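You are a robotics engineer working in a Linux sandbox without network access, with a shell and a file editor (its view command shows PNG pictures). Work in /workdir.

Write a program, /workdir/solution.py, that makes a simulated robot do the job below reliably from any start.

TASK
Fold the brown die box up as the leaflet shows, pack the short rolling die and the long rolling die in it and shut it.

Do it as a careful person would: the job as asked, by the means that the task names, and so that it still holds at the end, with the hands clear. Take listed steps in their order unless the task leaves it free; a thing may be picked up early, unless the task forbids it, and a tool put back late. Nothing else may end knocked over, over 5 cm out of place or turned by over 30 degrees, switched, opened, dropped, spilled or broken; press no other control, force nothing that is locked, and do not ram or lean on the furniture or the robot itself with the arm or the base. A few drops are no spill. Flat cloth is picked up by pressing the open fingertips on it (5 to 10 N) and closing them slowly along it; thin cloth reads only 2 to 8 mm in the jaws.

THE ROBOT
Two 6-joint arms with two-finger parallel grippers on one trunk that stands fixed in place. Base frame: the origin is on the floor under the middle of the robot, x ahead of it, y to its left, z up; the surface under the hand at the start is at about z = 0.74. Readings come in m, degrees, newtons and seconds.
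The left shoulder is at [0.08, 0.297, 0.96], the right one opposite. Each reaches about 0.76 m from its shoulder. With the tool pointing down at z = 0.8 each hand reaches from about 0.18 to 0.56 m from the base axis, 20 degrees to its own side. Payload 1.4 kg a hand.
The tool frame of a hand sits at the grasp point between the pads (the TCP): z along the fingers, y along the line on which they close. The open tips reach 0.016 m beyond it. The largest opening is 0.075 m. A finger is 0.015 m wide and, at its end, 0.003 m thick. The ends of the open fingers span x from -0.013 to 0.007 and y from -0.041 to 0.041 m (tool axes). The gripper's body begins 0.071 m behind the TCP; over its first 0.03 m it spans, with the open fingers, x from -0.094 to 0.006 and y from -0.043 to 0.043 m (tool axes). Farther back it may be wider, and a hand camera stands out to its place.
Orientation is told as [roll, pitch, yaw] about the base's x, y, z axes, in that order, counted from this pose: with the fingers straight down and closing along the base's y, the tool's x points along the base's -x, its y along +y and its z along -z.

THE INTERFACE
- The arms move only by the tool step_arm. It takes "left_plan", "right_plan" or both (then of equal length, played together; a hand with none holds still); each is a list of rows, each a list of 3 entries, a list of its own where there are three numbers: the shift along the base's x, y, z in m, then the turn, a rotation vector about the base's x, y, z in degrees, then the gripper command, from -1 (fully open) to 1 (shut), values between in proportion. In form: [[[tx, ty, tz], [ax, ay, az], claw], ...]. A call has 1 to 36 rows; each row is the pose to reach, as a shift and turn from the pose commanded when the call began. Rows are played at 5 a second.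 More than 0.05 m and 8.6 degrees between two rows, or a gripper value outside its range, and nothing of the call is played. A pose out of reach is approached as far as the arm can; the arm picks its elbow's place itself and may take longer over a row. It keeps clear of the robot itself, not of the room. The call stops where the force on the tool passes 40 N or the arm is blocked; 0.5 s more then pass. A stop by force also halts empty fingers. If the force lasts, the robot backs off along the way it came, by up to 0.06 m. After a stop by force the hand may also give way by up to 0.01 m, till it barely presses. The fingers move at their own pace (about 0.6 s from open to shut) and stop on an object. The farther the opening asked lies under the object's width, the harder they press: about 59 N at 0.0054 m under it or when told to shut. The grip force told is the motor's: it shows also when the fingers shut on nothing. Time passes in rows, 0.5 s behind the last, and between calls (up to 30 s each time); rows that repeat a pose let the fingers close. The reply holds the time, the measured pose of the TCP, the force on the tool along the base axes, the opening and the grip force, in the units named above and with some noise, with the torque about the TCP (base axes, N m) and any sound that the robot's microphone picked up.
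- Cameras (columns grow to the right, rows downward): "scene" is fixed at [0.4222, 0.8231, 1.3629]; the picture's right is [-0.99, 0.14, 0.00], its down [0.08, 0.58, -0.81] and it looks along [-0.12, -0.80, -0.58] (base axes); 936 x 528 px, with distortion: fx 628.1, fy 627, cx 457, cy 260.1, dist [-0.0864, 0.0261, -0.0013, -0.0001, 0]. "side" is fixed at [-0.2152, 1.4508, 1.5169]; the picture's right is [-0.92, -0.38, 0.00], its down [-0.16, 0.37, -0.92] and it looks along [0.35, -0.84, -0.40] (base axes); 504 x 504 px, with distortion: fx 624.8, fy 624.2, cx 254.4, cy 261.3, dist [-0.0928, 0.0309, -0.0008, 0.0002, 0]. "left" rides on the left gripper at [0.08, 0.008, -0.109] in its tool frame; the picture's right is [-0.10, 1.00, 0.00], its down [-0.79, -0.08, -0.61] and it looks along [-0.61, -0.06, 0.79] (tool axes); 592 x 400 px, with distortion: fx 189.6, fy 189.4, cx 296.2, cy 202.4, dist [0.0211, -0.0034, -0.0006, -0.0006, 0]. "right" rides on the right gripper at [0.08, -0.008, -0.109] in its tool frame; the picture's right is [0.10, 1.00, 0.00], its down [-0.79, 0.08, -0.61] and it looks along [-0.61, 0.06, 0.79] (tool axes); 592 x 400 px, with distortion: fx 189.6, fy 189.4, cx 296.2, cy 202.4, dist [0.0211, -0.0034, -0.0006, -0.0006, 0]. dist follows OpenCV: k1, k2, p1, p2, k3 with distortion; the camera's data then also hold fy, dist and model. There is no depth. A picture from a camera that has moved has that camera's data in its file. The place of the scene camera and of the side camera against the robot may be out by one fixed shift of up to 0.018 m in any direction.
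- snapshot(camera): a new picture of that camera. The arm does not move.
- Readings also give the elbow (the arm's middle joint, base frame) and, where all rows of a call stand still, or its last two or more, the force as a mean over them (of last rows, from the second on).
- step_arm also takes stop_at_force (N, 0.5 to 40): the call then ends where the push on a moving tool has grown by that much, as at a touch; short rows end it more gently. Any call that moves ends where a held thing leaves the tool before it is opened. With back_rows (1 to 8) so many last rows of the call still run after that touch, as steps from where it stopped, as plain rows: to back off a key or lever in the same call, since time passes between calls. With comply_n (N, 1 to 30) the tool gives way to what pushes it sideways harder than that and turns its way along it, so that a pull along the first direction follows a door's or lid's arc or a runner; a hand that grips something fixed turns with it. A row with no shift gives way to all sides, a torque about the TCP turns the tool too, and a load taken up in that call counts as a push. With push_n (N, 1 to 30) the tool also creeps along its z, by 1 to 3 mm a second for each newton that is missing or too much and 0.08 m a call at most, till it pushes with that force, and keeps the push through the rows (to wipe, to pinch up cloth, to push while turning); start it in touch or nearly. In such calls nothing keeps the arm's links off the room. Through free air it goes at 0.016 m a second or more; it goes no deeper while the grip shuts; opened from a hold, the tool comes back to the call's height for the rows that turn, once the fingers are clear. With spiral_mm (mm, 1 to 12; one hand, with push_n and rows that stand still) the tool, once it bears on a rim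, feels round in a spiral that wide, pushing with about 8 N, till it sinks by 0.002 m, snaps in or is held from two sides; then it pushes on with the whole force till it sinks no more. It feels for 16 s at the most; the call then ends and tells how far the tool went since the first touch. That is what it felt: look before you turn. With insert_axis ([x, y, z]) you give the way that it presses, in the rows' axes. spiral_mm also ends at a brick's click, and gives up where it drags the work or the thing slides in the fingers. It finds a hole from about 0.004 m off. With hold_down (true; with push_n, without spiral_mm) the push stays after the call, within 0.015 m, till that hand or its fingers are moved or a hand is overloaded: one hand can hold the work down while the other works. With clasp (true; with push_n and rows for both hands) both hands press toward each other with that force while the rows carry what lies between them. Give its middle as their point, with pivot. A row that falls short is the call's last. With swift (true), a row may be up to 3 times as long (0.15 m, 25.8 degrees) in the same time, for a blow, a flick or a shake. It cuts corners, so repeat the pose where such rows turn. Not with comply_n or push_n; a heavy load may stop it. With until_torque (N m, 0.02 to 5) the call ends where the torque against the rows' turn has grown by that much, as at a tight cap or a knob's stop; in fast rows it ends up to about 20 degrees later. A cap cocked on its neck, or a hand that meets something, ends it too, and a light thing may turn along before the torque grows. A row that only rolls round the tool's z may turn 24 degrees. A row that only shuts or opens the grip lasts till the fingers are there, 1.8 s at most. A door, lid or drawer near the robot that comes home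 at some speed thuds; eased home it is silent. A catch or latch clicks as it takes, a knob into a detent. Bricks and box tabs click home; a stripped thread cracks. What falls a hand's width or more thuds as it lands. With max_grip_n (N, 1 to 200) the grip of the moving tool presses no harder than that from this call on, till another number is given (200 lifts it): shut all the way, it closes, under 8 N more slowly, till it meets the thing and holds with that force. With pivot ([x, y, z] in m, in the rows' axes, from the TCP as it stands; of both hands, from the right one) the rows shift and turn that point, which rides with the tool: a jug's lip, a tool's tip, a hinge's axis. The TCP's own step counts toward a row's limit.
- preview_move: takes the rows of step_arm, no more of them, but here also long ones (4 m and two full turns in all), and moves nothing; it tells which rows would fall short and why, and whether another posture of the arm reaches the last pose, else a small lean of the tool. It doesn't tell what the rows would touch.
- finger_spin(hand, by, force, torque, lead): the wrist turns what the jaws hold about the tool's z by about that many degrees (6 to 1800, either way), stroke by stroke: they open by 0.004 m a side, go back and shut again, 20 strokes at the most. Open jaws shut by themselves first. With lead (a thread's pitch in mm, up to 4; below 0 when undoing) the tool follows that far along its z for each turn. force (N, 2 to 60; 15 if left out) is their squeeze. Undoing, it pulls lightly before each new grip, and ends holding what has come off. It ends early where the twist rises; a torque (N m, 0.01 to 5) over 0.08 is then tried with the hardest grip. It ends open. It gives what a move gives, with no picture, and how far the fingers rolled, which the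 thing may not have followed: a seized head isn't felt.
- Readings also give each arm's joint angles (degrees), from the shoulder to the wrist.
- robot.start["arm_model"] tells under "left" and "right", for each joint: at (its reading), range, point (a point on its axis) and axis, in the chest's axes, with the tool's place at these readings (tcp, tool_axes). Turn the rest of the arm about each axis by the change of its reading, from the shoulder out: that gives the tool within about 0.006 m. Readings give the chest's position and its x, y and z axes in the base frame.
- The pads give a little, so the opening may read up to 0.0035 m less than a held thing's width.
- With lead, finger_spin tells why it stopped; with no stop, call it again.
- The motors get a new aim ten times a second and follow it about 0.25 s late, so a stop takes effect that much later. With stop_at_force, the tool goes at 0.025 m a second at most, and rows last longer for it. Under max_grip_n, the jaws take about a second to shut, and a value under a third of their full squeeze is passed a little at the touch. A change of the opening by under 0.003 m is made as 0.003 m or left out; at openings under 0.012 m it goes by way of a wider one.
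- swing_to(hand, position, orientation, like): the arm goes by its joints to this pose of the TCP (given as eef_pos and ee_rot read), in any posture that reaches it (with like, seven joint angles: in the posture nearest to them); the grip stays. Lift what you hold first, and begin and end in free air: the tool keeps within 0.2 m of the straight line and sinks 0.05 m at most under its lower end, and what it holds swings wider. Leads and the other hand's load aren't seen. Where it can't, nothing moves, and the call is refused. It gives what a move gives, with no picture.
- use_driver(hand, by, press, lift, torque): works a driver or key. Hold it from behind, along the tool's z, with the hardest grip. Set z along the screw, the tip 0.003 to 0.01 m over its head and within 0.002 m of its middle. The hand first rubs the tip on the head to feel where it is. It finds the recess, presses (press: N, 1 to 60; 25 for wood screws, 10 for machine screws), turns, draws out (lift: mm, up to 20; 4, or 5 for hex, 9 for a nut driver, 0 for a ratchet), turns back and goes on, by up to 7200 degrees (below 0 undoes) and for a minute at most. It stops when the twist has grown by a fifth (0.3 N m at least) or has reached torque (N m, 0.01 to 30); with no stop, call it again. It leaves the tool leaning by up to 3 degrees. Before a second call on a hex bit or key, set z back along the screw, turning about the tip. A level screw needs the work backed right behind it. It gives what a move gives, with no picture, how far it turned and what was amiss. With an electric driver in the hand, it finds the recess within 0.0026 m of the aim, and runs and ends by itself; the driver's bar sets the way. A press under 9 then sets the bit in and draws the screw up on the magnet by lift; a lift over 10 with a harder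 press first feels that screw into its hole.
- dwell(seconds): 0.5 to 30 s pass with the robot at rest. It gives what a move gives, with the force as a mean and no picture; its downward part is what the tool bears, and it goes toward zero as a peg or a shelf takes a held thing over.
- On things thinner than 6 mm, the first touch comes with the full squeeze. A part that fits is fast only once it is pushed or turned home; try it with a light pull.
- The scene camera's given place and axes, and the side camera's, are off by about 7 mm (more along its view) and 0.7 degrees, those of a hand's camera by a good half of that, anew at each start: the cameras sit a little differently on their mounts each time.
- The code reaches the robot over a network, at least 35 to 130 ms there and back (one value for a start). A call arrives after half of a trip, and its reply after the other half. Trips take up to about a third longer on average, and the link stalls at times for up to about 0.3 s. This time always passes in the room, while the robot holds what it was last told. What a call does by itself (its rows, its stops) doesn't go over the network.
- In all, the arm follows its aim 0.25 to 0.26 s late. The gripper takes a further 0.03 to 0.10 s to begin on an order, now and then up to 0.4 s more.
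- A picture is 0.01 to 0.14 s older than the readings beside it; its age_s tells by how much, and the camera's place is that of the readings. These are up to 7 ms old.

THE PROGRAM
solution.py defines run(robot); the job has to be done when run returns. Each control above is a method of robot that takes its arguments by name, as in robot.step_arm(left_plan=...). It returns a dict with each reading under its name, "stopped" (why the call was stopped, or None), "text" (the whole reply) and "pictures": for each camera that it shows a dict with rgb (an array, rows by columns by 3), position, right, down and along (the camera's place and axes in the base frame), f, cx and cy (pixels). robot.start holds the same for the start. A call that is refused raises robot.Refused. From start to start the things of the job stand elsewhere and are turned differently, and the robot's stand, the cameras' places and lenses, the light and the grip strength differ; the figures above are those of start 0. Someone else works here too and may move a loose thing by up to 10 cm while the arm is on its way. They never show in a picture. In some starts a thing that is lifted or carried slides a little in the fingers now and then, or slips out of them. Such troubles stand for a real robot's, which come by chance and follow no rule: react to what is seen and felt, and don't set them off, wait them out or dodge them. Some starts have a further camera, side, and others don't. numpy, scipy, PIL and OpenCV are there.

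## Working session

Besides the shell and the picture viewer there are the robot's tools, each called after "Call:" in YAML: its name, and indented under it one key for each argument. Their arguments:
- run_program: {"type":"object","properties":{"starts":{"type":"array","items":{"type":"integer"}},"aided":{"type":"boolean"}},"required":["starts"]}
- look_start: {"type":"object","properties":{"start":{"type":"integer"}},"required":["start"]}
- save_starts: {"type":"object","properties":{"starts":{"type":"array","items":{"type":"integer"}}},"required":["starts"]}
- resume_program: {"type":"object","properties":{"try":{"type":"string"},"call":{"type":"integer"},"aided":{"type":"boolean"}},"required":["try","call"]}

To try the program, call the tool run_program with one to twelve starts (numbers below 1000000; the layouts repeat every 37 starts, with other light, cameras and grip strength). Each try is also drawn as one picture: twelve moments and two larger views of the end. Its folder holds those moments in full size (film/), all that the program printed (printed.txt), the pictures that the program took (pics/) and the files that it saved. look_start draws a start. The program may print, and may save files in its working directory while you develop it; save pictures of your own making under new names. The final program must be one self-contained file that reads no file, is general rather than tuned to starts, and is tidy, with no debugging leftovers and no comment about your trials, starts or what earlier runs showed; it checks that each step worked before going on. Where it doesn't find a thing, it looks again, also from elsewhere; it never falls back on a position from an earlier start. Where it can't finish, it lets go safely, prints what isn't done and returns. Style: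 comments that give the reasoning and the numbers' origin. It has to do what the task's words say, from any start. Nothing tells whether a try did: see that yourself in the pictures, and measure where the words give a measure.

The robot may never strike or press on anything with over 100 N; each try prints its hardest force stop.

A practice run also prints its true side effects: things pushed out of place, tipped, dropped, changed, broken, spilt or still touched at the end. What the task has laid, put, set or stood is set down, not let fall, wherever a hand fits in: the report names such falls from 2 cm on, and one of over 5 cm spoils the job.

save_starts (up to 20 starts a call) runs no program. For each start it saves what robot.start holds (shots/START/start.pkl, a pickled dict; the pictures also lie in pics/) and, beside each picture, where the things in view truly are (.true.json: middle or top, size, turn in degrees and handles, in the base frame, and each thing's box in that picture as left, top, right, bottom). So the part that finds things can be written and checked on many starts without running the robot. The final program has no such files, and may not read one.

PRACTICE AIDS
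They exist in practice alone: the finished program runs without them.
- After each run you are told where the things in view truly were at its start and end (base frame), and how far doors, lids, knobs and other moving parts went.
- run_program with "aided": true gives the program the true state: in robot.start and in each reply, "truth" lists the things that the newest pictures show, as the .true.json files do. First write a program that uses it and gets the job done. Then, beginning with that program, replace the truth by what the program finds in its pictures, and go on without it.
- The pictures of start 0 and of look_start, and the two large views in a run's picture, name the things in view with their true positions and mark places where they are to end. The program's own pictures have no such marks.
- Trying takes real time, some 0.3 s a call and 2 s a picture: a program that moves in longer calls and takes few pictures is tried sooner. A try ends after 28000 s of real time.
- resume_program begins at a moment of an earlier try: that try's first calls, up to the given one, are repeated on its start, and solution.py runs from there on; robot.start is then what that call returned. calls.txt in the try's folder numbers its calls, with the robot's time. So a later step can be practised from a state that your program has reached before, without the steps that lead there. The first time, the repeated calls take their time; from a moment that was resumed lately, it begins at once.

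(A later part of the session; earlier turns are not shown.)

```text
TypeError: can't multiply sequence by non-int of type 'numpy.bool'

start 143: the program ran to its end; ended at 1062 s after 443 calls; force stops 0; side effects: db short was dropped, not set down; short rolling die was let fall 7 cm into its place; picture: runs/066_start143/film.png
truly, at the start (base frame, m): brown die box middle [0.405, -0.054, 0.741], turned -18.0 degrees; short rolling die middle [0.283, 0.232, 0.748], turned 125.0 degrees; brown die box inside top [0.405, -0.052, 0.743], turned -18.0 degrees; long rolling die middle [0.245, -0.245, 0.748], turned -51.0 degrees; brown die box left front ear middle [0.281, -0.1, 0.741], turned to -0.0 degrees (shut 90.0, open 0.0); brown die box left lid wing middle [0.369, 0.13, 0.741], turned to 0.0 degrees (shut 90.0, open 0.0); brown die box left back ear middle [0.332, 0.057, 0.741], turned to 0.0 degrees (shut 90.0, open 0.0); brown die box wall top middle [0.37, -0.161, 0.741], turned to -0.0 degrees (shut 90.0, open 0.0); brown die box front wall middle [0.379, -0.133, 0.741], turned to -0.0 degrees (shut 90.0, open 0.0); brown die box inner wall middle [0.36, -0.189, 0.741], turned to -0.0 degrees (shut 90.0, open 0.0); brown die box left side middle [0.306, -0.022, 0.741], turned to -0.0 degrees (shut 90.0, open 0.0); brown die box lid middle [0.454, 0.1, 0.741], turned to -0.0 degrees (shut 90.0, open 0.0); brown die box back wall middle [0.43, 0.026, 0.741], turned to -0.0 degrees (shut 90.0, open 0.0); brown die box lid flap middle [0.477, 0.17, 0.741], turned to -0.0 degrees (shut 90.0, open 0.0); brown die box right front ear middle [0.477, -0.164, 0.741], turned to -0.0 degrees (shut 90.0, open 0.0); brown die box right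 side middle [0.503, -0.085, 0.741], turned to -0.0 degrees (shut 90.0, open 0.0)
truly, at the end (base frame, m): brown die box middle [0.384, -0.005, 0.741], turned 1.0 degrees; short rolling die middle [0.397, 0.023, 0.751], turned -177.0 degrees; brown die box inside top [0.384, -0.003, 0.743], turned 1.0 degrees; long rolling die middle [0.395, -0.018, 0.751], turned 3.0 degrees; brown die box wall top middle [0.384, -0.058, 0.795], turned to 82.1 degrees (shut 90.0, open 0.0); brown die box left front ear middle [0.337, -0.059, 0.768], turned to 89.6 degrees (shut 90.0, open 0.0); brown die box left back ear middle [0.335, 0.048, 0.768], turned to 89.5 degrees (shut 90.0, open 0.0); brown die box front wall middle [0.385, -0.062, 0.768], turned to 89.5 degrees (shut 90.0, open 0.0); brown die box back wall middle [0.383, 0.053, 0.768], turned to 87.7 degrees (shut 90.0, open 0.0); brown die box inner wall middle [0.384, -0.054, 0.769], turned to 97.1 degrees (shut 90.0, open 0.0); brown die box lid flap middle [0.384, -0.05, 0.771], turned to 86.8 degrees (shut 90.0, open 0.0); brown die box right front ear middle [0.432, -0.057, 0.768], turned to 89.6 degrees (shut 90.0, open 0.0); brown die box right back ear middle [0.43, 0.05, 0.768], turned to 89.5 degrees (shut 90.0, open 0.0); brown die box left side middle [0.307, -0.006, 0.768], turned to 89.5 degrees (shut 90.0, open 0.0); brown die box left lid wing middle [0.311, -0.001, 0.775], turned to 89.7 degrees (shut 90.0, open 0.0); brown die box lid middle [0.383, 0.002, 0.794], turned to 93.0 degrees (shut 90.0, open 0.0)
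truly, parts that move: brown die box left front ear turns from 90 (shut) to 0 (open) degrees: -0 at the start, -6.4 to 152.3 on the way, 89.6 at the end; brown die box left lid wing turns from 90 (shut) to 0 (open) degrees: 0 at the start, 0 to 151.6 on the way, 89.7 at the end; brown die box left back ear turns from 90 (shut) to 0 (open) degrees: 0 at the start, -6.4 to 152.5 on the way, 89.5 at the end; brown die box wall top turns from 90 (shut) to 0 (open) degrees: -0 at the start, -0 to 97.2 on the way, 82.1 at the end; brown die box front wall turns from 90 (shut) to 0 (open) degrees: -0 at the start, -0 to 90.4 on the way, 89.5 at the end; brown die box inner wall turns from 90 (shut) to 0 (open) degrees: -0 at the start, -7.8 to 111.8 on the way, 97.1 at the end; brown die box left side turns from 90 (shut) to 0 (open) degrees: -0 at the start, -0 to 137.8 on the way, 89.5 at the end; brown die box lid turns from 90 (shut) to 0 (open) degrees: -0 at the start, -0.2 to 93 on the way, 93 at the end
Could not raise and lock the front wall: injected.
Could not pack the short die: the left hand holds 0.0 mm, not 28.
Could not pack the short die: the die has got into the box.

start 144: the program ran to its end; ended at 1015 s after 457 calls; force stops 0; side effects: none; picture: runs/066_start144/film.png
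truly, at the start (base frame, m): brown die box middle [0.354, 0.157, 0.741], turned -82.0 degrees; short rolling die middle [0.464, 0.402, 0.748], turned -13.0 degrees; brown die box inside top [0.356, 0.157, 0.743], turned -82.0 degrees; long rolling die middle [0.536, -0.195, 0.748], turned 56.0 degrees; brown die box left back ear middle [0.422, 0.27, 0.741], turned to 0.0 degrees (shut 90.0, open 0.0); brown die box left side middle [0.34, 0.259, 0.741], turned to -0.0 degrees (shut 90.0, open 0.0); brown die box left lid wing middle [0.504, 0.269, 0.741], turned to 0.0 degrees (shut 90.0, open 0.0); brown die box left front ear middle [0.258, 0.248, 0.741], turned to -0.0 degrees (shut 90.0, open 0.0); brown die box back wall middle [0.437, 0.168, 0.741], turned to -0.0 degrees (shut 90.0, open 0.0); brown die box lid middle [0.514, 0.179, 0.741], turned to -0.0 degrees (shut 90.0, open 0.0); brown die box front wall middle [0.272, 0.145, 0.741], turned to -0.0 degrees (shut 90.0, open 0.0); brown die box wall top middle [0.242, 0.141, 0.741], turned to -0.0 degrees (shut 90.0, open 0.0); brown die box inner wall middle [0.213, 0.137, 0.741], turned to -0.0 degrees (shut 90.0, open 0.0); brown die box lid flap middle [0.587, 0.189, 0.741], turned to -0.0 degrees (shut 90.0, open 0.0); brown die box right back ear middle [0.45, 0.066, 0.741], turned to 0.0 degrees (shut 90.0, open 0.0); brown die box right side middle [0.368, 0.054, 0.741], turned to -0.0 degrees (shut 90.0, open 0.0)
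truly, at the end (base frame, m): brown die box middle [0.387, -0.013, 0.741], turned -1.0 degrees; short rolling die middle [0.408, 0.009, 0.751], turned -4.0 degrees; brown die box inside top [0.387, -0.011, 0.743], turned -1.0 degrees; long rolling die middle [0.399, -0.03, 0.751], turned -1.0 degrees; brown die box lid flap middle [0.388, 0.092, 0.895], turned to 62.0 degrees (shut 90.0, open 0.0); brown die box left lid wing middle [0.316, 0.077, 0.839], turned to 90.4 degrees (shut 90.0, open 0.0); brown die box lid middle [0.388, 0.093, 0.831], turned to 25.0 degrees (shut 90.0, open 0.0); brown die box wall top middle [0.387, -0.066, 0.795], turned to 82.3 degrees (shut 90.0, open 0.0); brown die box left front ear middle [0.339, -0.066, 0.768], turned to 89.6 degrees (shut 90.0, open 0.0); brown die box front wall middle [0.387, -0.07, 0.768], turned to 89.5 degrees (shut 90.0, open 0.0); brown die box right lid wing middle [0.465, 0.076, 0.838], turned to 75.3 degrees (shut 90.0, open 0.0); brown die box inner wall middle [0.387, -0.063, 0.769], turned to 96.9 degrees (shut 90.0, open 0.0); brown die box back wall middle [0.388, 0.061, 0.761], turned to 48.6 degrees (shut 90.0, open 0.0); brown die box left back ear middle [0.34, 0.041, 0.768], turned to 89.3 degrees (shut 90.0, open 0.0); brown die box right front ear middle [0.434, -0.067, 0.769], turned to 89.9 degrees (shut 90.0, open 0.0); brown die box left side middle [0.31, -0.012, 0.768], turned to 89.4 degrees (shut 90.0, open 0.0)
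truly, parts that move: brown die box left back ear turns from 90 (shut) to 0 (open) degrees: 0 at the start, -9.7 to 153 on the way, 89.3 at the end; brown die box left side turns from 90 (shut) to 0 (open) degrees: -0 at the start, -0 to 139.4 on the way, 89.4 at the end; brown die box left lid wing turns from 90 (shut) to 0 (open) degrees: 0 at the start, 0 to 151.5 on the way, 90.4 at the end; brown die box left front ear turns from 90 (shut) to 0 (open) degrees: -0 at the start, -9.8 to 152.1 on the way, 89.6 at the end; brown die box back wall turns from 90 (shut) to 0 (open) degrees: -0 at the start, -3.6 to 90.7 on the way, 48.6 at the end; brown die box lid turns from 90 (shut) to 0 (open) degrees: -0 at the start, -0.2 to 57 on the way, 25 at the end; brown die box front wall turns from 90 (shut) to 0 (open) degrees: -0 at the start, -0.1 to 91.4 on the way, 89.5 at the end; brown die box wall top turns from 90 (shut) to 0 (open) degrees: -0 at the start, -0 to 112.1 on the way, 82.3 at the end
Could not fold in the far back ear: injected.
Could not shut the lid: a wing catches on the box's side.
Could not shut the lid: a wing catches on the box's side.
Could not shut the lid: a wing catches on the box's side.
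Could not shut the lid: a wing catches on the box's side.

start 145: the program ran to its end; ended at 1026 s after 440 calls; force stops 0; side effects: none; picture: runs/066_start145/film.png
truly, at the start (base frame, m): brown die box middle [0.447, 0.03, 0.741], turned -69.0 degrees; short rolling die middle [0.465, 0.269, 0.748], turned -84.0 degrees; brown die box inside top [0.449, 0.03, 0.743], turned -69.0 degrees; long rolling die middle [0.49, -0.237, 0.748], turned 39.0 degrees; brown die box inner wall middle [0.314, -0.022, 0.741], turned to -0.0 degrees (shut 90.0, open 0.0); brown die box wall top middle [0.342, -0.011, 0.741], turned to -0.0 degrees (shut 90.0, open 0.0); brown die box left side middle [0.41, 0.126, 0.741], turned to -0.0 degrees (shut 90.0, open 0.0); brown die box left front ear middle [0.333, 0.096, 0.741], turned to -0.0 degrees (shut 90.0, open 0.0); brown die box front wall middle [0.37, 0.0, 0.741], turned to -0.0 degrees (shut 90.0, open 0.0); brown die box right front ear middle [0.408, -0.096, 0.741], turned to -0.0 degrees (shut 90.0, open 0.0); brown die box left back ear middle [0.487, 0.156, 0.741], turned to 0.0 degrees (shut 90.0, open 0.0); brown die box right side middle [0.485, -0.066, 0.741], turned to -0.0 degrees (shut 90.0, open 0.0); brown die box back wall middle [0.525, 0.06, 0.741], turned to -0.0 degrees (shut 90.0, open 0.0); brown die box left lid wing middle [0.568, 0.174, 0.741], turned to 0.0 degrees (shut 90.0, open 0.0); brown die box right back ear middle [0.561, -0.037, 0.741], turned to 0.0 degrees (shut 90.0, open 0.0); brown die box lid middle [0.598, 0.088, 0.741], turned to -0.0 degrees (shut 90.0, open 0.0)
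truly, at the end (base frame, m): brown die box middle [0.383, -0.009, 0.741], turned 1.0 degrees; short rolling die middle [0.402, 0.021, 0.751], turned 1.0 degrees; brown die box inside top [0.383, -0.007, 0.743], turned 1.0 degrees; long rolling die middle [0.392, -0.022, 0.751], turned 0.0 degrees; brown die box wall top middle [0.384, -0.062, 0.795], turned to 81.5 degrees (shut 90.0, open 0.0); brown die box left front ear middle [0.337, -0.063, 0.768], turned to 89.6 degrees (shut 90.0, open 0.0); brown die box front wall middle [0.384, -0.066, 0.768], turned to 89.5 degrees (shut 90.0, open 0.0); brown die box inner wall middle [0.384, -0.059, 0.769], turned to 97.6 degrees (shut 90.0, open 0.0); brown die box left back ear middle [0.335, 0.044, 0.768], turned to 89.5 degrees (shut 90.0, open 0.0); brown die box lid flap middle [0.384, -0.054, 0.77], turned to 86.0 degrees (shut 90.0, open 0.0); brown die box back wall middle [0.383, 0.049, 0.768], turned to 87.7 degrees (shut 90.0, open 0.0); brown die box right front ear middle [0.432, -0.062, 0.768], turned to 89.6 degrees (shut 90.0, open 0.0); brown die box right back ear middle [0.43, 0.045, 0.768], turned to 89.5 degrees (shut 90.0, open 0.0); brown die box left side middle [0.307, -0.01, 0.768], turned to 89.6 degrees (shut 90.0, open 0.0); brown die box left lid wing middle [0.311, -0.005, 0.774], turned to 89.3 degrees (shut 90.0, open 0.0); brown die box lid middle [0.383, -0.002, 0.793], turned to 93.8 degrees (shut 90.0, open 0.0)
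truly, parts that move: brown die box inner wall turns from 90 (shut) to 0 (open) degrees: -0 at the start, -2.1 to 107.1 on the way, 97.6 at the end; brown die box wall top turns from 90 (shut) to 0 (open) degrees: -0 at the start, -0 to 103.4 on the way, 81.5 at the end; brown die box left side turns from 90 (shut) to 0 (open) degrees: -0 at the start, -0 to 139.6 on the way, 89.6 at the end; brown die box left front ear turns from 90 (shut) to 0 (open) degrees: -0 at the start, -10.2 to 153.7 on the way, 89.6 at the end; brown die box front wall turns from 90 (shut) to 0 (open) degrees: -0 at the start, -0.1 to 91.3 on the way, 89.5 at the end; brown die box right front ear turns from 90 (shut) to 0 (open) degrees: -0 at the start, -11.1 to 153.6 on the way, 89.6 at the end; brown die box left back ear turns from 90 (shut) to 0 (open) degrees: 0 at the start, -10.2 to 151.3 on the way, 89.5 at the end; brown die box right side turns from 90 (shut) to 0 (open) degrees: -0 at the start, -0 to 140 on the way, 89.6 at the end
Could not fold in the near front ear: the left front ear stands at only 10 degrees.
Could not raise and lock the front wall: injected.

start 146: the program ran to its end; ended at 1043 s after 464 calls; force stops 0; side effects: none; picture: runs/066_start146/film.png
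truly, at the start (base frame, m): brown die box middle [0.398, -0.016, 0.741], turned 106.0 degrees; short rolling die middle [0.451, 0.183, 0.748], turned 50.0 degrees; brown die box inside top [0.397, -0.016, 0.743], turned 106.0 degrees; long rolling die middle [0.424, -0.394, 0.748], turned 35.0 degrees; brown die box left back ear middle [0.347, -0.137, 0.741], turned to 0.0 degrees (shut 90.0, open 0.0); brown die box left lid wing middle [0.265, -0.147, 0.741], turned to 0.0 degrees (shut 90.0, open 0.0); brown die box left side middle [0.426, -0.115, 0.741], turned to -0.0 degrees (shut 90.0, open 0.0); brown die box back wall middle [0.318, -0.038, 0.741], turned to -0.0 degrees (shut 90.0, open 0.0); brown die box lid middle [0.243, -0.059, 0.741], turned to -0.0 degrees (shut 90.0, open 0.0); brown die box left front ear middle [0.506, -0.093, 0.741], turned to -0.0 degrees (shut 90.0, open 0.0); brown die box lid flap middle [0.173, -0.079, 0.741], turned to -0.0 degrees (shut 90.0, open 0.0); brown die box front wall middle [0.479, 0.007, 0.741], turned to -0.0 degrees (shut 90.0, open 0.0); brown die box right lid wing middle [0.216, 0.027, 0.741], turned to 0.0 degrees (shut 90.0, open 0.0); brown die box right back ear middle [0.291, 0.061, 0.741], turned to 0.0 degrees (shut 90.0, open 0.0); brown die box wall top middle [0.507, 0.015, 0.741], turned to -0.0 degrees (shut 90.0, open 0.0); brown die box right side middle [0.371, 0.084, 0.741], turned to -0.0 degrees (shut 90.0, open 0.0)
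truly, at the end (base frame, m): brown die box middle [0.383, -0.004, 0.741], turned 1.0 degrees; short rolling die middle [0.403, 0.021, 0.751], turned 0.0 degrees; brown die box inside top [0.383, -0.002, 0.743], turned 1.0 degrees; long rolling die middle [0.398, -0.019, 0.751], turned 2.0 degrees; brown die box wall top middle [0.384, -0.057, 0.795], turned to 85.4 degrees (shut 90.0, open 0.0); brown die box left front ear middle [0.337, -0.058, 0.768], turned to 89.6 degrees (shut 90.0, open 0.0); brown die box left back ear middle [0.334, 0.048, 0.768], turned to 89.5 degrees (shut 90.0, open 0.0); brown die box front wall middle [0.384, -0.061, 0.768], turned to 89.5 degrees (shut 90.0, open 0.0); brown die box back wall middle [0.381, 0.054, 0.768], turned to 87.7 degrees (shut 90.0, open 0.0); brown die box inner wall middle [0.384, -0.054, 0.769], turned to 93.8 degrees (shut 90.0, open 0.0); brown die box lid flap middle [0.384, -0.049, 0.77], turned to 86.2 degrees (shut 90.0, open 0.0); brown die box right front ear middle [0.431, -0.056, 0.768], turned to 89.6 degrees (shut 90.0, open 0.0); brown die box right back ear middle [0.429, 0.051, 0.768], turned to 89.5 degrees (shut 90.0, open 0.0); brown die box left lid wing middle [0.31, -0.001, 0.774], turned to 89.4 degrees (shut 90.0, open 0.0); brown die box left side middle [0.306, -0.006, 0.768], turned to 89.7 degrees (shut 90.0, open 0.0); brown die box lid middle [0.382, 0.003, 0.793], turned to 93.6 degrees (shut 90.0, open 0.0)
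truly, parts that move: brown die box left back ear turns from 90 (shut) to 0 (open) degrees: 0 at the start, -10.3 to 153.5 on the way, 89.5 at the end; brown die box left lid wing turns from 90 (shut) to 0 (open) degrees: 0 at the start, 0 to 151 on the way, 89.4 at the end; brown die box left side turns from 90 (shut) to 0 (open) degrees: -0 at the start, -0 to 139.6 on the way, 89.7 at the end; brown die box back wall turns from 90 (shut) to 0 (open) degrees: -0 at the start, -0.6 to 90.5 on the way, 87.7 at the end; brown die box lid turns from 90 (shut) to 0 (open) degrees: -0 at the start, -0.9 to 93.6 on the way, 93.6 at the end; brown die box left front ear turns from 90 (shut) to 0 (open) degrees: -0 at the start, -10.3 to 150.6 on the way, 89.6 at the end; brown die box lid flap turns from 90 (shut) to 0 (open) degrees: -0 at the start, -13.6 to 114 on the way, 86.2 at the end; brown die box front wall turns from 90 (shut) to 0 (open) degrees: -0 at the start, -0.1 to 91 on the way, 89.5 at the end
Could not stand the lid up: injected.
Could not shut the lid: injected.
```

```bash
cd /workdir
grep -n "\] \* \|\* (" src/[0-9]*.py | grep "\] \* " | cut -c1-170; echo ---142; sed -n '1,/^# 4/p' runs/066_start142/log.txt | cut -c1-150 | grep -v "travel:2 $" | head -70; grep -n "short=" runs/066_start142/log.txt | tail -8 | cut -c1-150
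```

```text
src/10_base.py:76:        return Aim(self.world(point) - R[:, 1] * finger * gap / 2, R, gap, self.R @ force)
src/10_base.py:171:    x0 = np.cross(across, d[0] * out + vec(0, 0, d[1]))
src/30_sight.py:77:        out = along[:, ::-1] * [1, -1] / (np.linalg.norm(along, axis=1)[:, None] + 1e-9)
src/30_sight.py:81:        weights = np.eye(len(corners))[first[edge]] * (1 - t)[:, None] + np.eye(len(corners))[second[edge]] * t[:, None]
src/30_sight.py:85:            depth = probe @ out.T - (flat[first] * out).sum(1)
src/30_sight.py:97:        normal = tangent[:, ::-1] * [-1, 1] / (np.linalg.norm(tangent, axis=1)[:, None] + 1e-9)
src/30_sight.py:99:        profile = self.sample(self.green, pixels[:, None] + offsets[:, None] * normal[:, None])
src/30_sight.py:138:            area = sizes[i, cv2.CC_STAT_AREA] * CELL ** 2
src/50_bench.py:66:        for reach, turns in [(130, np.arange(-45, 46, 5)), (25, np.arange(-4, 5, 2))] * loose:
src/50_bench.py:68:            guesses += [trial] * (score(trial) > 1.06 * score(guesses[-1]))
src/70_fold.py:110:            self.withdraw(*[arm] * (self.holder is None))
src/70_fold.py:233:            self.move((arm, *[up(arm.aim, 0)._replace(gap=15)] * 2), max_grip_n=8)
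src/70_fold.py:245:            self.move((arm, *[pinch(30, 0)] * 5), max_grip_n=grip)
src/70_fold.py:262:                          bent=[("front", "top")] + ["inner"] * (self.angle("front") > 41))
src/80_job.py:11:            self.withdraw(*[self.left] * (self.holder is None))
---142
# 0 find the blank and the dies t=0
1 travel:2 r1,-5,1 @=363,276,0,93,0 short=205,410,0,-43,0 long=330,-37,0,23,0
7 travel:2 l-5,-2,-4 
14 travel:2 r-1,-1,-4 
   survey 199/7 163/5 163/21 148/1 220/4 63/16 280/0 x+4 3 2
   dies short +4,+3 +0 L63 long  -5,-10 -1 L73 place [395.0, 40.0] 180
# 1 move the short die aside t=32
   die short +3,+2 +1 L63
22 travel:2 l-4,0,-2 
23 clamp:3 l-5,-1,-2 g27.6 short=204,408,0,-42,0
24 pick:25 l6,0,-1 g27.6 short=217,408,31,-42,2
25 travel:2 l4,-2,-8 g27.6 short=308,100,18,-1,2
26 lay:3 l7,-1,2 g27.6 short=311,100,3,0,2
27 lay:4 l7,-1,2 g28.1 
28 lay:5 short=311,97,2,1,9
29 lay:6 
# 2 move the long die aside t=56
   die long  +2,+4 +0 L73
34 clamp:3 g27.6 
35 pick:25 r-1,-1,-5 g27.6 long=332,-38,27,23,0
36 travel:2 r-6,-4,-19 g27.6 long=535,-266,10,0,1
37 lay:3 r-3,0,-4 g27.6 long=539,-264,0,0,1
38 lay:4 r-3,0,-4 g28.1 
39 lay:5 
40 lay:6 
# 3 lay the blank straight t=81
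   look 512/6 x+3 y+5
46 straighten:21 @=358,149,0,131,0 short=419,-26,3,21,10
47 straighten:21 @=364,69,1,157,0 short=494,-63,3,39,10
48 travel:2 r-5,2,1 
   look 446/25*33/16*446/25*439/41 x+4 l[2,-4,0] r[2,2,3]
53 straighten:21 @=378,43,1,174,0 short=537,-51,2,37,9
   look 417/49*417/53*417/49*417/57 y+3 r[1,1,3]
70 travel:2 r-6,-1,-5 
   survey 150/1 138/8 142/3 138/6 172/3 138/3 173/2 108/5 209/2 y+3 6 6
# 4 fold up the first side t=166
20:26 lay:3 l7,-1,2 g27.6 short=311,100,3,0,2
22:28 lay:5 short=311,97,2,1,9
40:46 straighten:21 @=358,149,0,131,0 short=419,-26,3,21,10
41:47 straighten:21 @=364,69,1,157,0 short=494,-63,3,39,10
45:53 straighten:21 @=378,43,1,174,0 short=537,-51,2,37,9
81:107 prise:24 r13,39,12 Ls=8 short=538,-52,2,35,9
102:132 carry:5 g2.1 @=376,17,1,72,0 short=471,-147,0,37,0
124:158 carry:5 r-6,-3,-1 g2.1 @=383,0,0,89,0 short=485,-146,0,42,0
```

```bash
cd /workdir && wc -l src/*.py && cat src/60_prepare.py
```

```text
    30 src/00_head.py
   403 src/10_base.py
   104 src/20_shapes.py
   259 src/30_sight.py
    77 src/40_eyes.py
   208 src/50_bench.py
   237 src/60_prepare.py
   359 src/70_fold.py
   173 src/80_job.py
   136 src/dev.py
  1986 total
# ------------------------------------------------------------ making ready

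# Views of the flat blank for each hand: from its middle ahead and to the hand's own side, height, roll, pitch, yaw.
# They turn every joint well each way; the second lot lies near the poses in which the hands will fold.
FIRST_VIEWS = (-20, 40, 150, -15, -10, 20), (0, 0, 120, 0, -30, -75), (20, 20, 130, 15, 0, -25)
SECOND_VIEWS = ((0, 90, 110, -30, 0, 0), (-40, 20, 110, 10, -15, -100), (-80, -30, 130, 0, -35, -45),
                (20, 40, 100, 25, 0, 0))
# Where the box stands for each fold: in the hand's reach, clear of the other arm, the trunk and the leaflet.
STANDS = {"right front ear": Frame(380, 20, 72), "left front ear": BENCH,
          "right back ear": Frame(403, 0, 104), "left back ear": Frame(403, 0, 104), "back": Frame(390, 0, 95),
          "left wing": Frame(455, 0, 102), "right wing": Frame(410, 10, 138), "flap": Frame(390, 0, 100)}


class Preparing(Handling):
    """Finds the things, calibrates, clears the bench and lays the blank straight."""

    def __init__(self, link):
        super().__init__(link)
        self.dies = []          # the short one first
        self.free = None        # the cells in which the table is known to be bare
        self.place = None       # where the blank is to lie while its sides are folded

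    def find_blank(self):
        """Gives the pictures that it took."""
        self.withdraw(*self.arms)
        pictures = [self.eyes.take(arm) for arm in (*self.arms, None)]
        self.box = search(pictures, Box(420, 50, 0), np.arange(0, 360, 6), 300)
        expect(max(picture.score(self.box) / (picture.stencil(self.box).sum() + 1) for picture in pictures) > 0.45,
               "the blank is not seen")
        return pictures

    def survey(self, views):
        """Calibrate on the blank where it lies; gives the pictures, with their cameras' corrected poses."""
        eyes, known = self.eyes, len(self.eyes.sightings)
        pictures = self.find_blank()
        blank, middle, first = self.box, self.box.frame.world((40, 0, 0)), pictures[-1]
        eyes.places.append(vec(*(blank.state[name] for name in ("x", "y", "yaw"))))
        for arm in self.arms:
            k = arm.side
            for ahead, aside, height, roll, pitch, yaw in views:
                # Not so far that the hand could meet what stands behind the blank, and nearer if out of reach.
                wanted = vec(min(middle[0] + ahead, 440), k * max(k * middle[1] + aside, -60), height)
                aims = [ROOM.aim(point, rpy(k * roll, pitch, k * yaw), OPEN)
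                        for point in np.linspace(wanted, vec(330, 200 * k, height), 11)]
                aim = next((aim for aim in aims if arm.suits(aim, 8)), None)
                if aim is not None:
                    self.travel((arm, aim))
                    pictures.append(eyes.take(arm))
            self.withdraw(arm)
        pictures.append(eyes.take())
        before, after = (search([picture], blank, blank.state["yaw"] + np.arange(-30, 31, 2), 130).frame
                         for picture in (first, pictures[-1]))
        expect(apart(before, after) < 7 and abs(before.yaw - after.yaw) < 3, "the blank has been moved")
        seen = [picture.arm for picture in pictures[3:] if eyes.sight(picture, blank)]
        if min(map(seen.count, self.arms)) < 2:
            del eyes.sightings[known:]
            raise Trouble("the hands' cameras do not see the blank clearly")
        self.box = eyes.calibrate()
        for picture in pictures:
            picture.place(eyes.pose(picture.arm, picture.q))
        return pictures

    def take_stock(self):
        """Find the blank, the dies and the bare table, and choose where to work."""
        pictures = self.survey(FIRST_VIEWS)
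        for more in self.sweep():
            pictures += more
            found = [die for picture in pictures for die in picture.dies() if self.within_bounds(die)]
            # A die counts once it shows at the same place in two pictures.
            groups = [[other for other in found if apart(other.frame, die.frame) < 25] for die in found]
            groups.sort(key=len)
            groups = groups[-1:] + [group for group in groups if apart(group[0].frame, groups[-1][0].frame) > 55][-1:]
            if len(groups) == 2 and len(groups[1]) > 1:
                break
        expect(len(groups) == 2, "two dies are not seen")
        # Seen aslant, a die looks longer than it is.
        self.dies = sorted((min(group, key=Die.length) for group in groups), key=Die.length)
        # The leaflet shows boxes too, so only green counts as bare, and what the blank and the dies cover.
        bare = np.max([picture.spread_out(picture.table) > 0.5 for picture in pictures], axis=0).astype(np.uint8)
        bare |= cv2.dilate(cells(solid for thing in (self.box, *self.dies) for solid in thing.solids()), disc(20))
        self.free = cv2.morphologyEx(bare, cv2.MORPH_CLOSE, disc(15))
        self.place = self.choose_place()

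    @staticmethod
    def within_bounds(die):
        return 150 < die.state["x"] < 750 and abs(die.state["y"]) < 640

    def sweep(self):
        """Yields more and more pictures of the table, from other places each time."""
        yield []
        for x, y, yaw in (360, 150, -30), (380, 400, 20), (280, 250, 80):
            for arm in self.arms:
                self.travel((arm, ROOM.aim((x, y * arm.side, 200), rpy(0, -10, yaw * arm.side), OPEN)), height=200)
                picture = self.eyes.take(arm)
                self.withdraw(arm)
                yield [picture]

    def choose_place(self):
        """The lid points ahead or at the robot, so that each side lies under one hand. The blank keeps off what
        stands on the table, and may hang over the near edge as long as its middle is borne."""
        def cost(place):
            blank = self.box.at(place)
            standing = cv2.dilate(cells(blank.solids()), disc(25)) & (GRID[..., 0] > 480)
            borne = cells([place.world([(u, v, 0) for u in (-HALF_U, HALF_U) for v in (-150, 150)])])
            return (((standing | borne) > self.free).sum() + apart(place, Frame(395, 40, 0))
                    + 10 * max(0, abs(wrap(place.yaw - self.box.state["yaw"])) - 90))

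        return min((Frame(x, y, yaw) for x in (380, 395, 410) for y in (40, 60, 80) for yaw in (0, 180)), key=cost)

    @staticmethod
    def over(frame, lean):
        """The aim to take or leave a die. The tool leans only about the line on which the fingers close."""
        return frame.aim((0, 0, 6), rpy(0, -lean), OPEN)

    @staticmethod
    def reaches(arm, aim):
        return arm.suits(aim) and arm.suits(up(aim, 70))

    def grasp(self, arm, frame):
        """The most upright aim that takes a die across its width, and its lean; None if there is none in reach."""
        out = heading(frame.p - arm.base)
        turns = sorted((frame, frame.sub(0, 0, 180)), key=lambda turned: abs(wrap(turned.yaw - out)))
        return next(((self.over(turned, lean), lean) for lean in (0, 10, -10, 20, -20, 30, -30, 40) for turned in turns
                     if self.reaches(arm, self.over(turned, lean))), None)

    def follow(self, die, arm):
        """Find the die again, by this hand's camera if it can; gives how far it is from where it was."""
        def looks():
            yield [self.eyes.take(arm)]
            self.withdraw(arm)
            yield [self.eyes.take(camera) for camera in (*self.arms, None)]
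            yield from self.sweep()

        for pictures in looks():
            found = [seen for picture in pictures for seen in picture.dies() if self.within_bounds(seen)
                     and all(other is die or apart(seen.frame, other.frame) > 25 for other in self.dies)]
            if found:
                seen, before = min(found, key=lambda seen: apart(seen.frame, die.frame)), die.frame
                die.state = die.at(seen.frame).state
                return apart(seen.frame, before) + abs(wrap(2 * (seen.state["yaw"] - before.yaw))) / 2
        raise Trouble("a die is not seen")

    def contains(self, die):
        return self.angle("front") > 80 and (abs(self.box.frame.local(die.frame.p)[:2]) < (HALF_U, HALF_V)).all()

    def pick(self, die):
        """Look at the die from close by, take it and lift it; gives the arm and the tool's lean."""
        def plan():
            """Where no grasp is in reach, the aim is a fingertip on the die's top, to draw it nearer."""
            arm = self.left if die.state["y"] > 0 else self.right
            touch = ROOM.aim((*die.frame.p[:2], Die.HEIGHT), rpy(0, -40, heading(die.frame.p - arm.base)), OPEN)
            return arm, *(self.grasp(arm, die.frame) or (touch, None))

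        def hover(height):
            goal = arm.raised(up(aim, height), 0)
            self.travel((arm, goal), height=self.overhead() if apart(arm.aim, goal) > 100 else height)

        for _ in range(6):
            arm, aim, lean = plan()
            self.withdraw(self.other(arm))
            hover(60)
            off = self.follow(die, arm)
            expect(not self.contains(die), "the die has got into the box")
            if off > 20 or plan()[0] is not arm:
                continue
            arm, aim, lean = plan()
            hover(40)
            if lean is not None:
                self.clamp(arm, aim, thick=Die.WIDTH + 0.5)
                self.load = arm, arm.aim
                self.move((arm, up(arm.aim, 30)), step=10)
                self.check_grip(arm, Die.WIDTH + 0.5)
                return arm, lean
            # A fingertip grips steel better than the table does.
            way, touch = rot("z", heading(arm.base - aim.p))[:, 0], aim._replace(gap=0)
            pull = touch._replace(p=touch.p + 80 * way, force=4 * way - vec(0, 0, 8))
            self.move((arm, up(touch, 30), touch, touch._replace(force=vec(0, 0, -8)), pull._replace(p=touch.p), pull,
                       up(pull, 0), up(pull, 50)), step=8)
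            die.state = die.at(Frame(*pull.p[:2], die.state["yaw"])).state
        raise Trouble("a die cannot be taken")

    def sweeping(self):
        """A function that tells how near the blank, or a hand that works on it, will yet come to a point."""
        frames = self.box.frame.toward(self.place, 8) + self.place.toward(BENCH, 10) + list(STANDS.values())
        # The hands come down to the table ahead of the front wall and behind the flap.
        hands = BENCH.world([(u, v, 0) for u in (-270, 360) for v in (-100, 90)])
        return distance_from(cells([hands] + [solid for frame in frames for solid in self.box.at(frame).solids()]))

    def clear_away(self, index):
        die = self.dies[index]
        if self.sweeping()(die.frame.p) < 55:
            self.put_aside(die, *self.pick(die))

    def put_aside(self, die, arm, lean):
        """Lay the die that this hand holds on bare table, out of the way and in easy reach."""
        clearance, room = self.sweeping(), distance_from((self.free == 0) | cells(self.box.solids()))
        other = next(other for other in self.dies if other is not die)

        def merit(spot):
            # A die's corners lie 42 mm from its middle, and the gripper's body juts out 94 mm ahead of it.
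            margin = min(clearance(spot.p) - 60, 2 * (room(spot.p) - 60), room(spot.p + vec(70, 0, 0)) - 50,
                         apart(spot, other.frame) - 110, 10)
            return margin - 0.03 * apart(spot, Frame(340, 420 * arm.side, 0))

        spots = sorted((Frame(x, y * arm.side, 0) for x in range(260, 561, 20) for y in range(100, 601, 20)), key=merit)
        spot = next(spot for spot in spots[::-1] if all(self.reaches(arm, self.over(spot, a)) for a in (0, lean)))
        aim = self.over(spot, lean)._replace(gap=0)
        self.travel((arm, up(aim, 25)), height=35)
        self.check_grip(arm, Die.WIDTH + 0.5)
        self.lay(arm, aim)
        die.state = die.at(spot).state

    def straighten(self):
        """Drag the blank to its place with a fingertip of each hand, and calibrate there."""
        for _ in range(4):
            self.withdraw(*self.arms)
            self.look(*self.arms)
            start, swing = self.box.frame, wrap(self.place.yaw - self.box.state["yaw"])
            if apart(start, self.place) < 25 and abs(swing) < 12:
                self.survey(SECOND_VIEWS)
                return
            # The arms' give takes up about 8 degrees of the turn.
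            goal, rows = self.place.sub(0, 0, np.clip(swing, -8, 8)), {}
            for arm in self.arms:
                # Half way through the turn the fingertips are abreast; near the trunk they keep to the far part
                # of the card. Card slides on the table at 0.45 of the push.
                spot = rot("z", -start.yaw - swing / 2) @ vec(np.clip(370 - start.p[0], 0, 55), 90 * arm.side, CARD)
                points = np.array([frame.world(spot) for frame in start.toward(goal, 12)])
                rows[arm] = [arm.raised(Aim(p, rpy(-10 * arm.side), 0, None), 0)._replace(
                    force=8 * (0.45 * way / np.linalg.norm(way) - vec(0, 0, 1)))
                    for p, way in zip(points, np.gradient(points, axis=0))]
            self.travel(*[(arm, arm.raised(up(aims[0], 40), 0)) for arm, aims in rows.items()])
            down = vec(0, 0, -8)
            self.move(*[(arm, up(aims[0], 0), aims[0]._replace(force=down), *aims, aims[-1]._replace(force=down),
                         up(aims[-1], 0), up(aims[-1], 40)) for arm, aims in rows.items()], step=8)
            self.box = self.box.at(self.place)
        raise Trouble("the blank does not follow the fingertips")
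```

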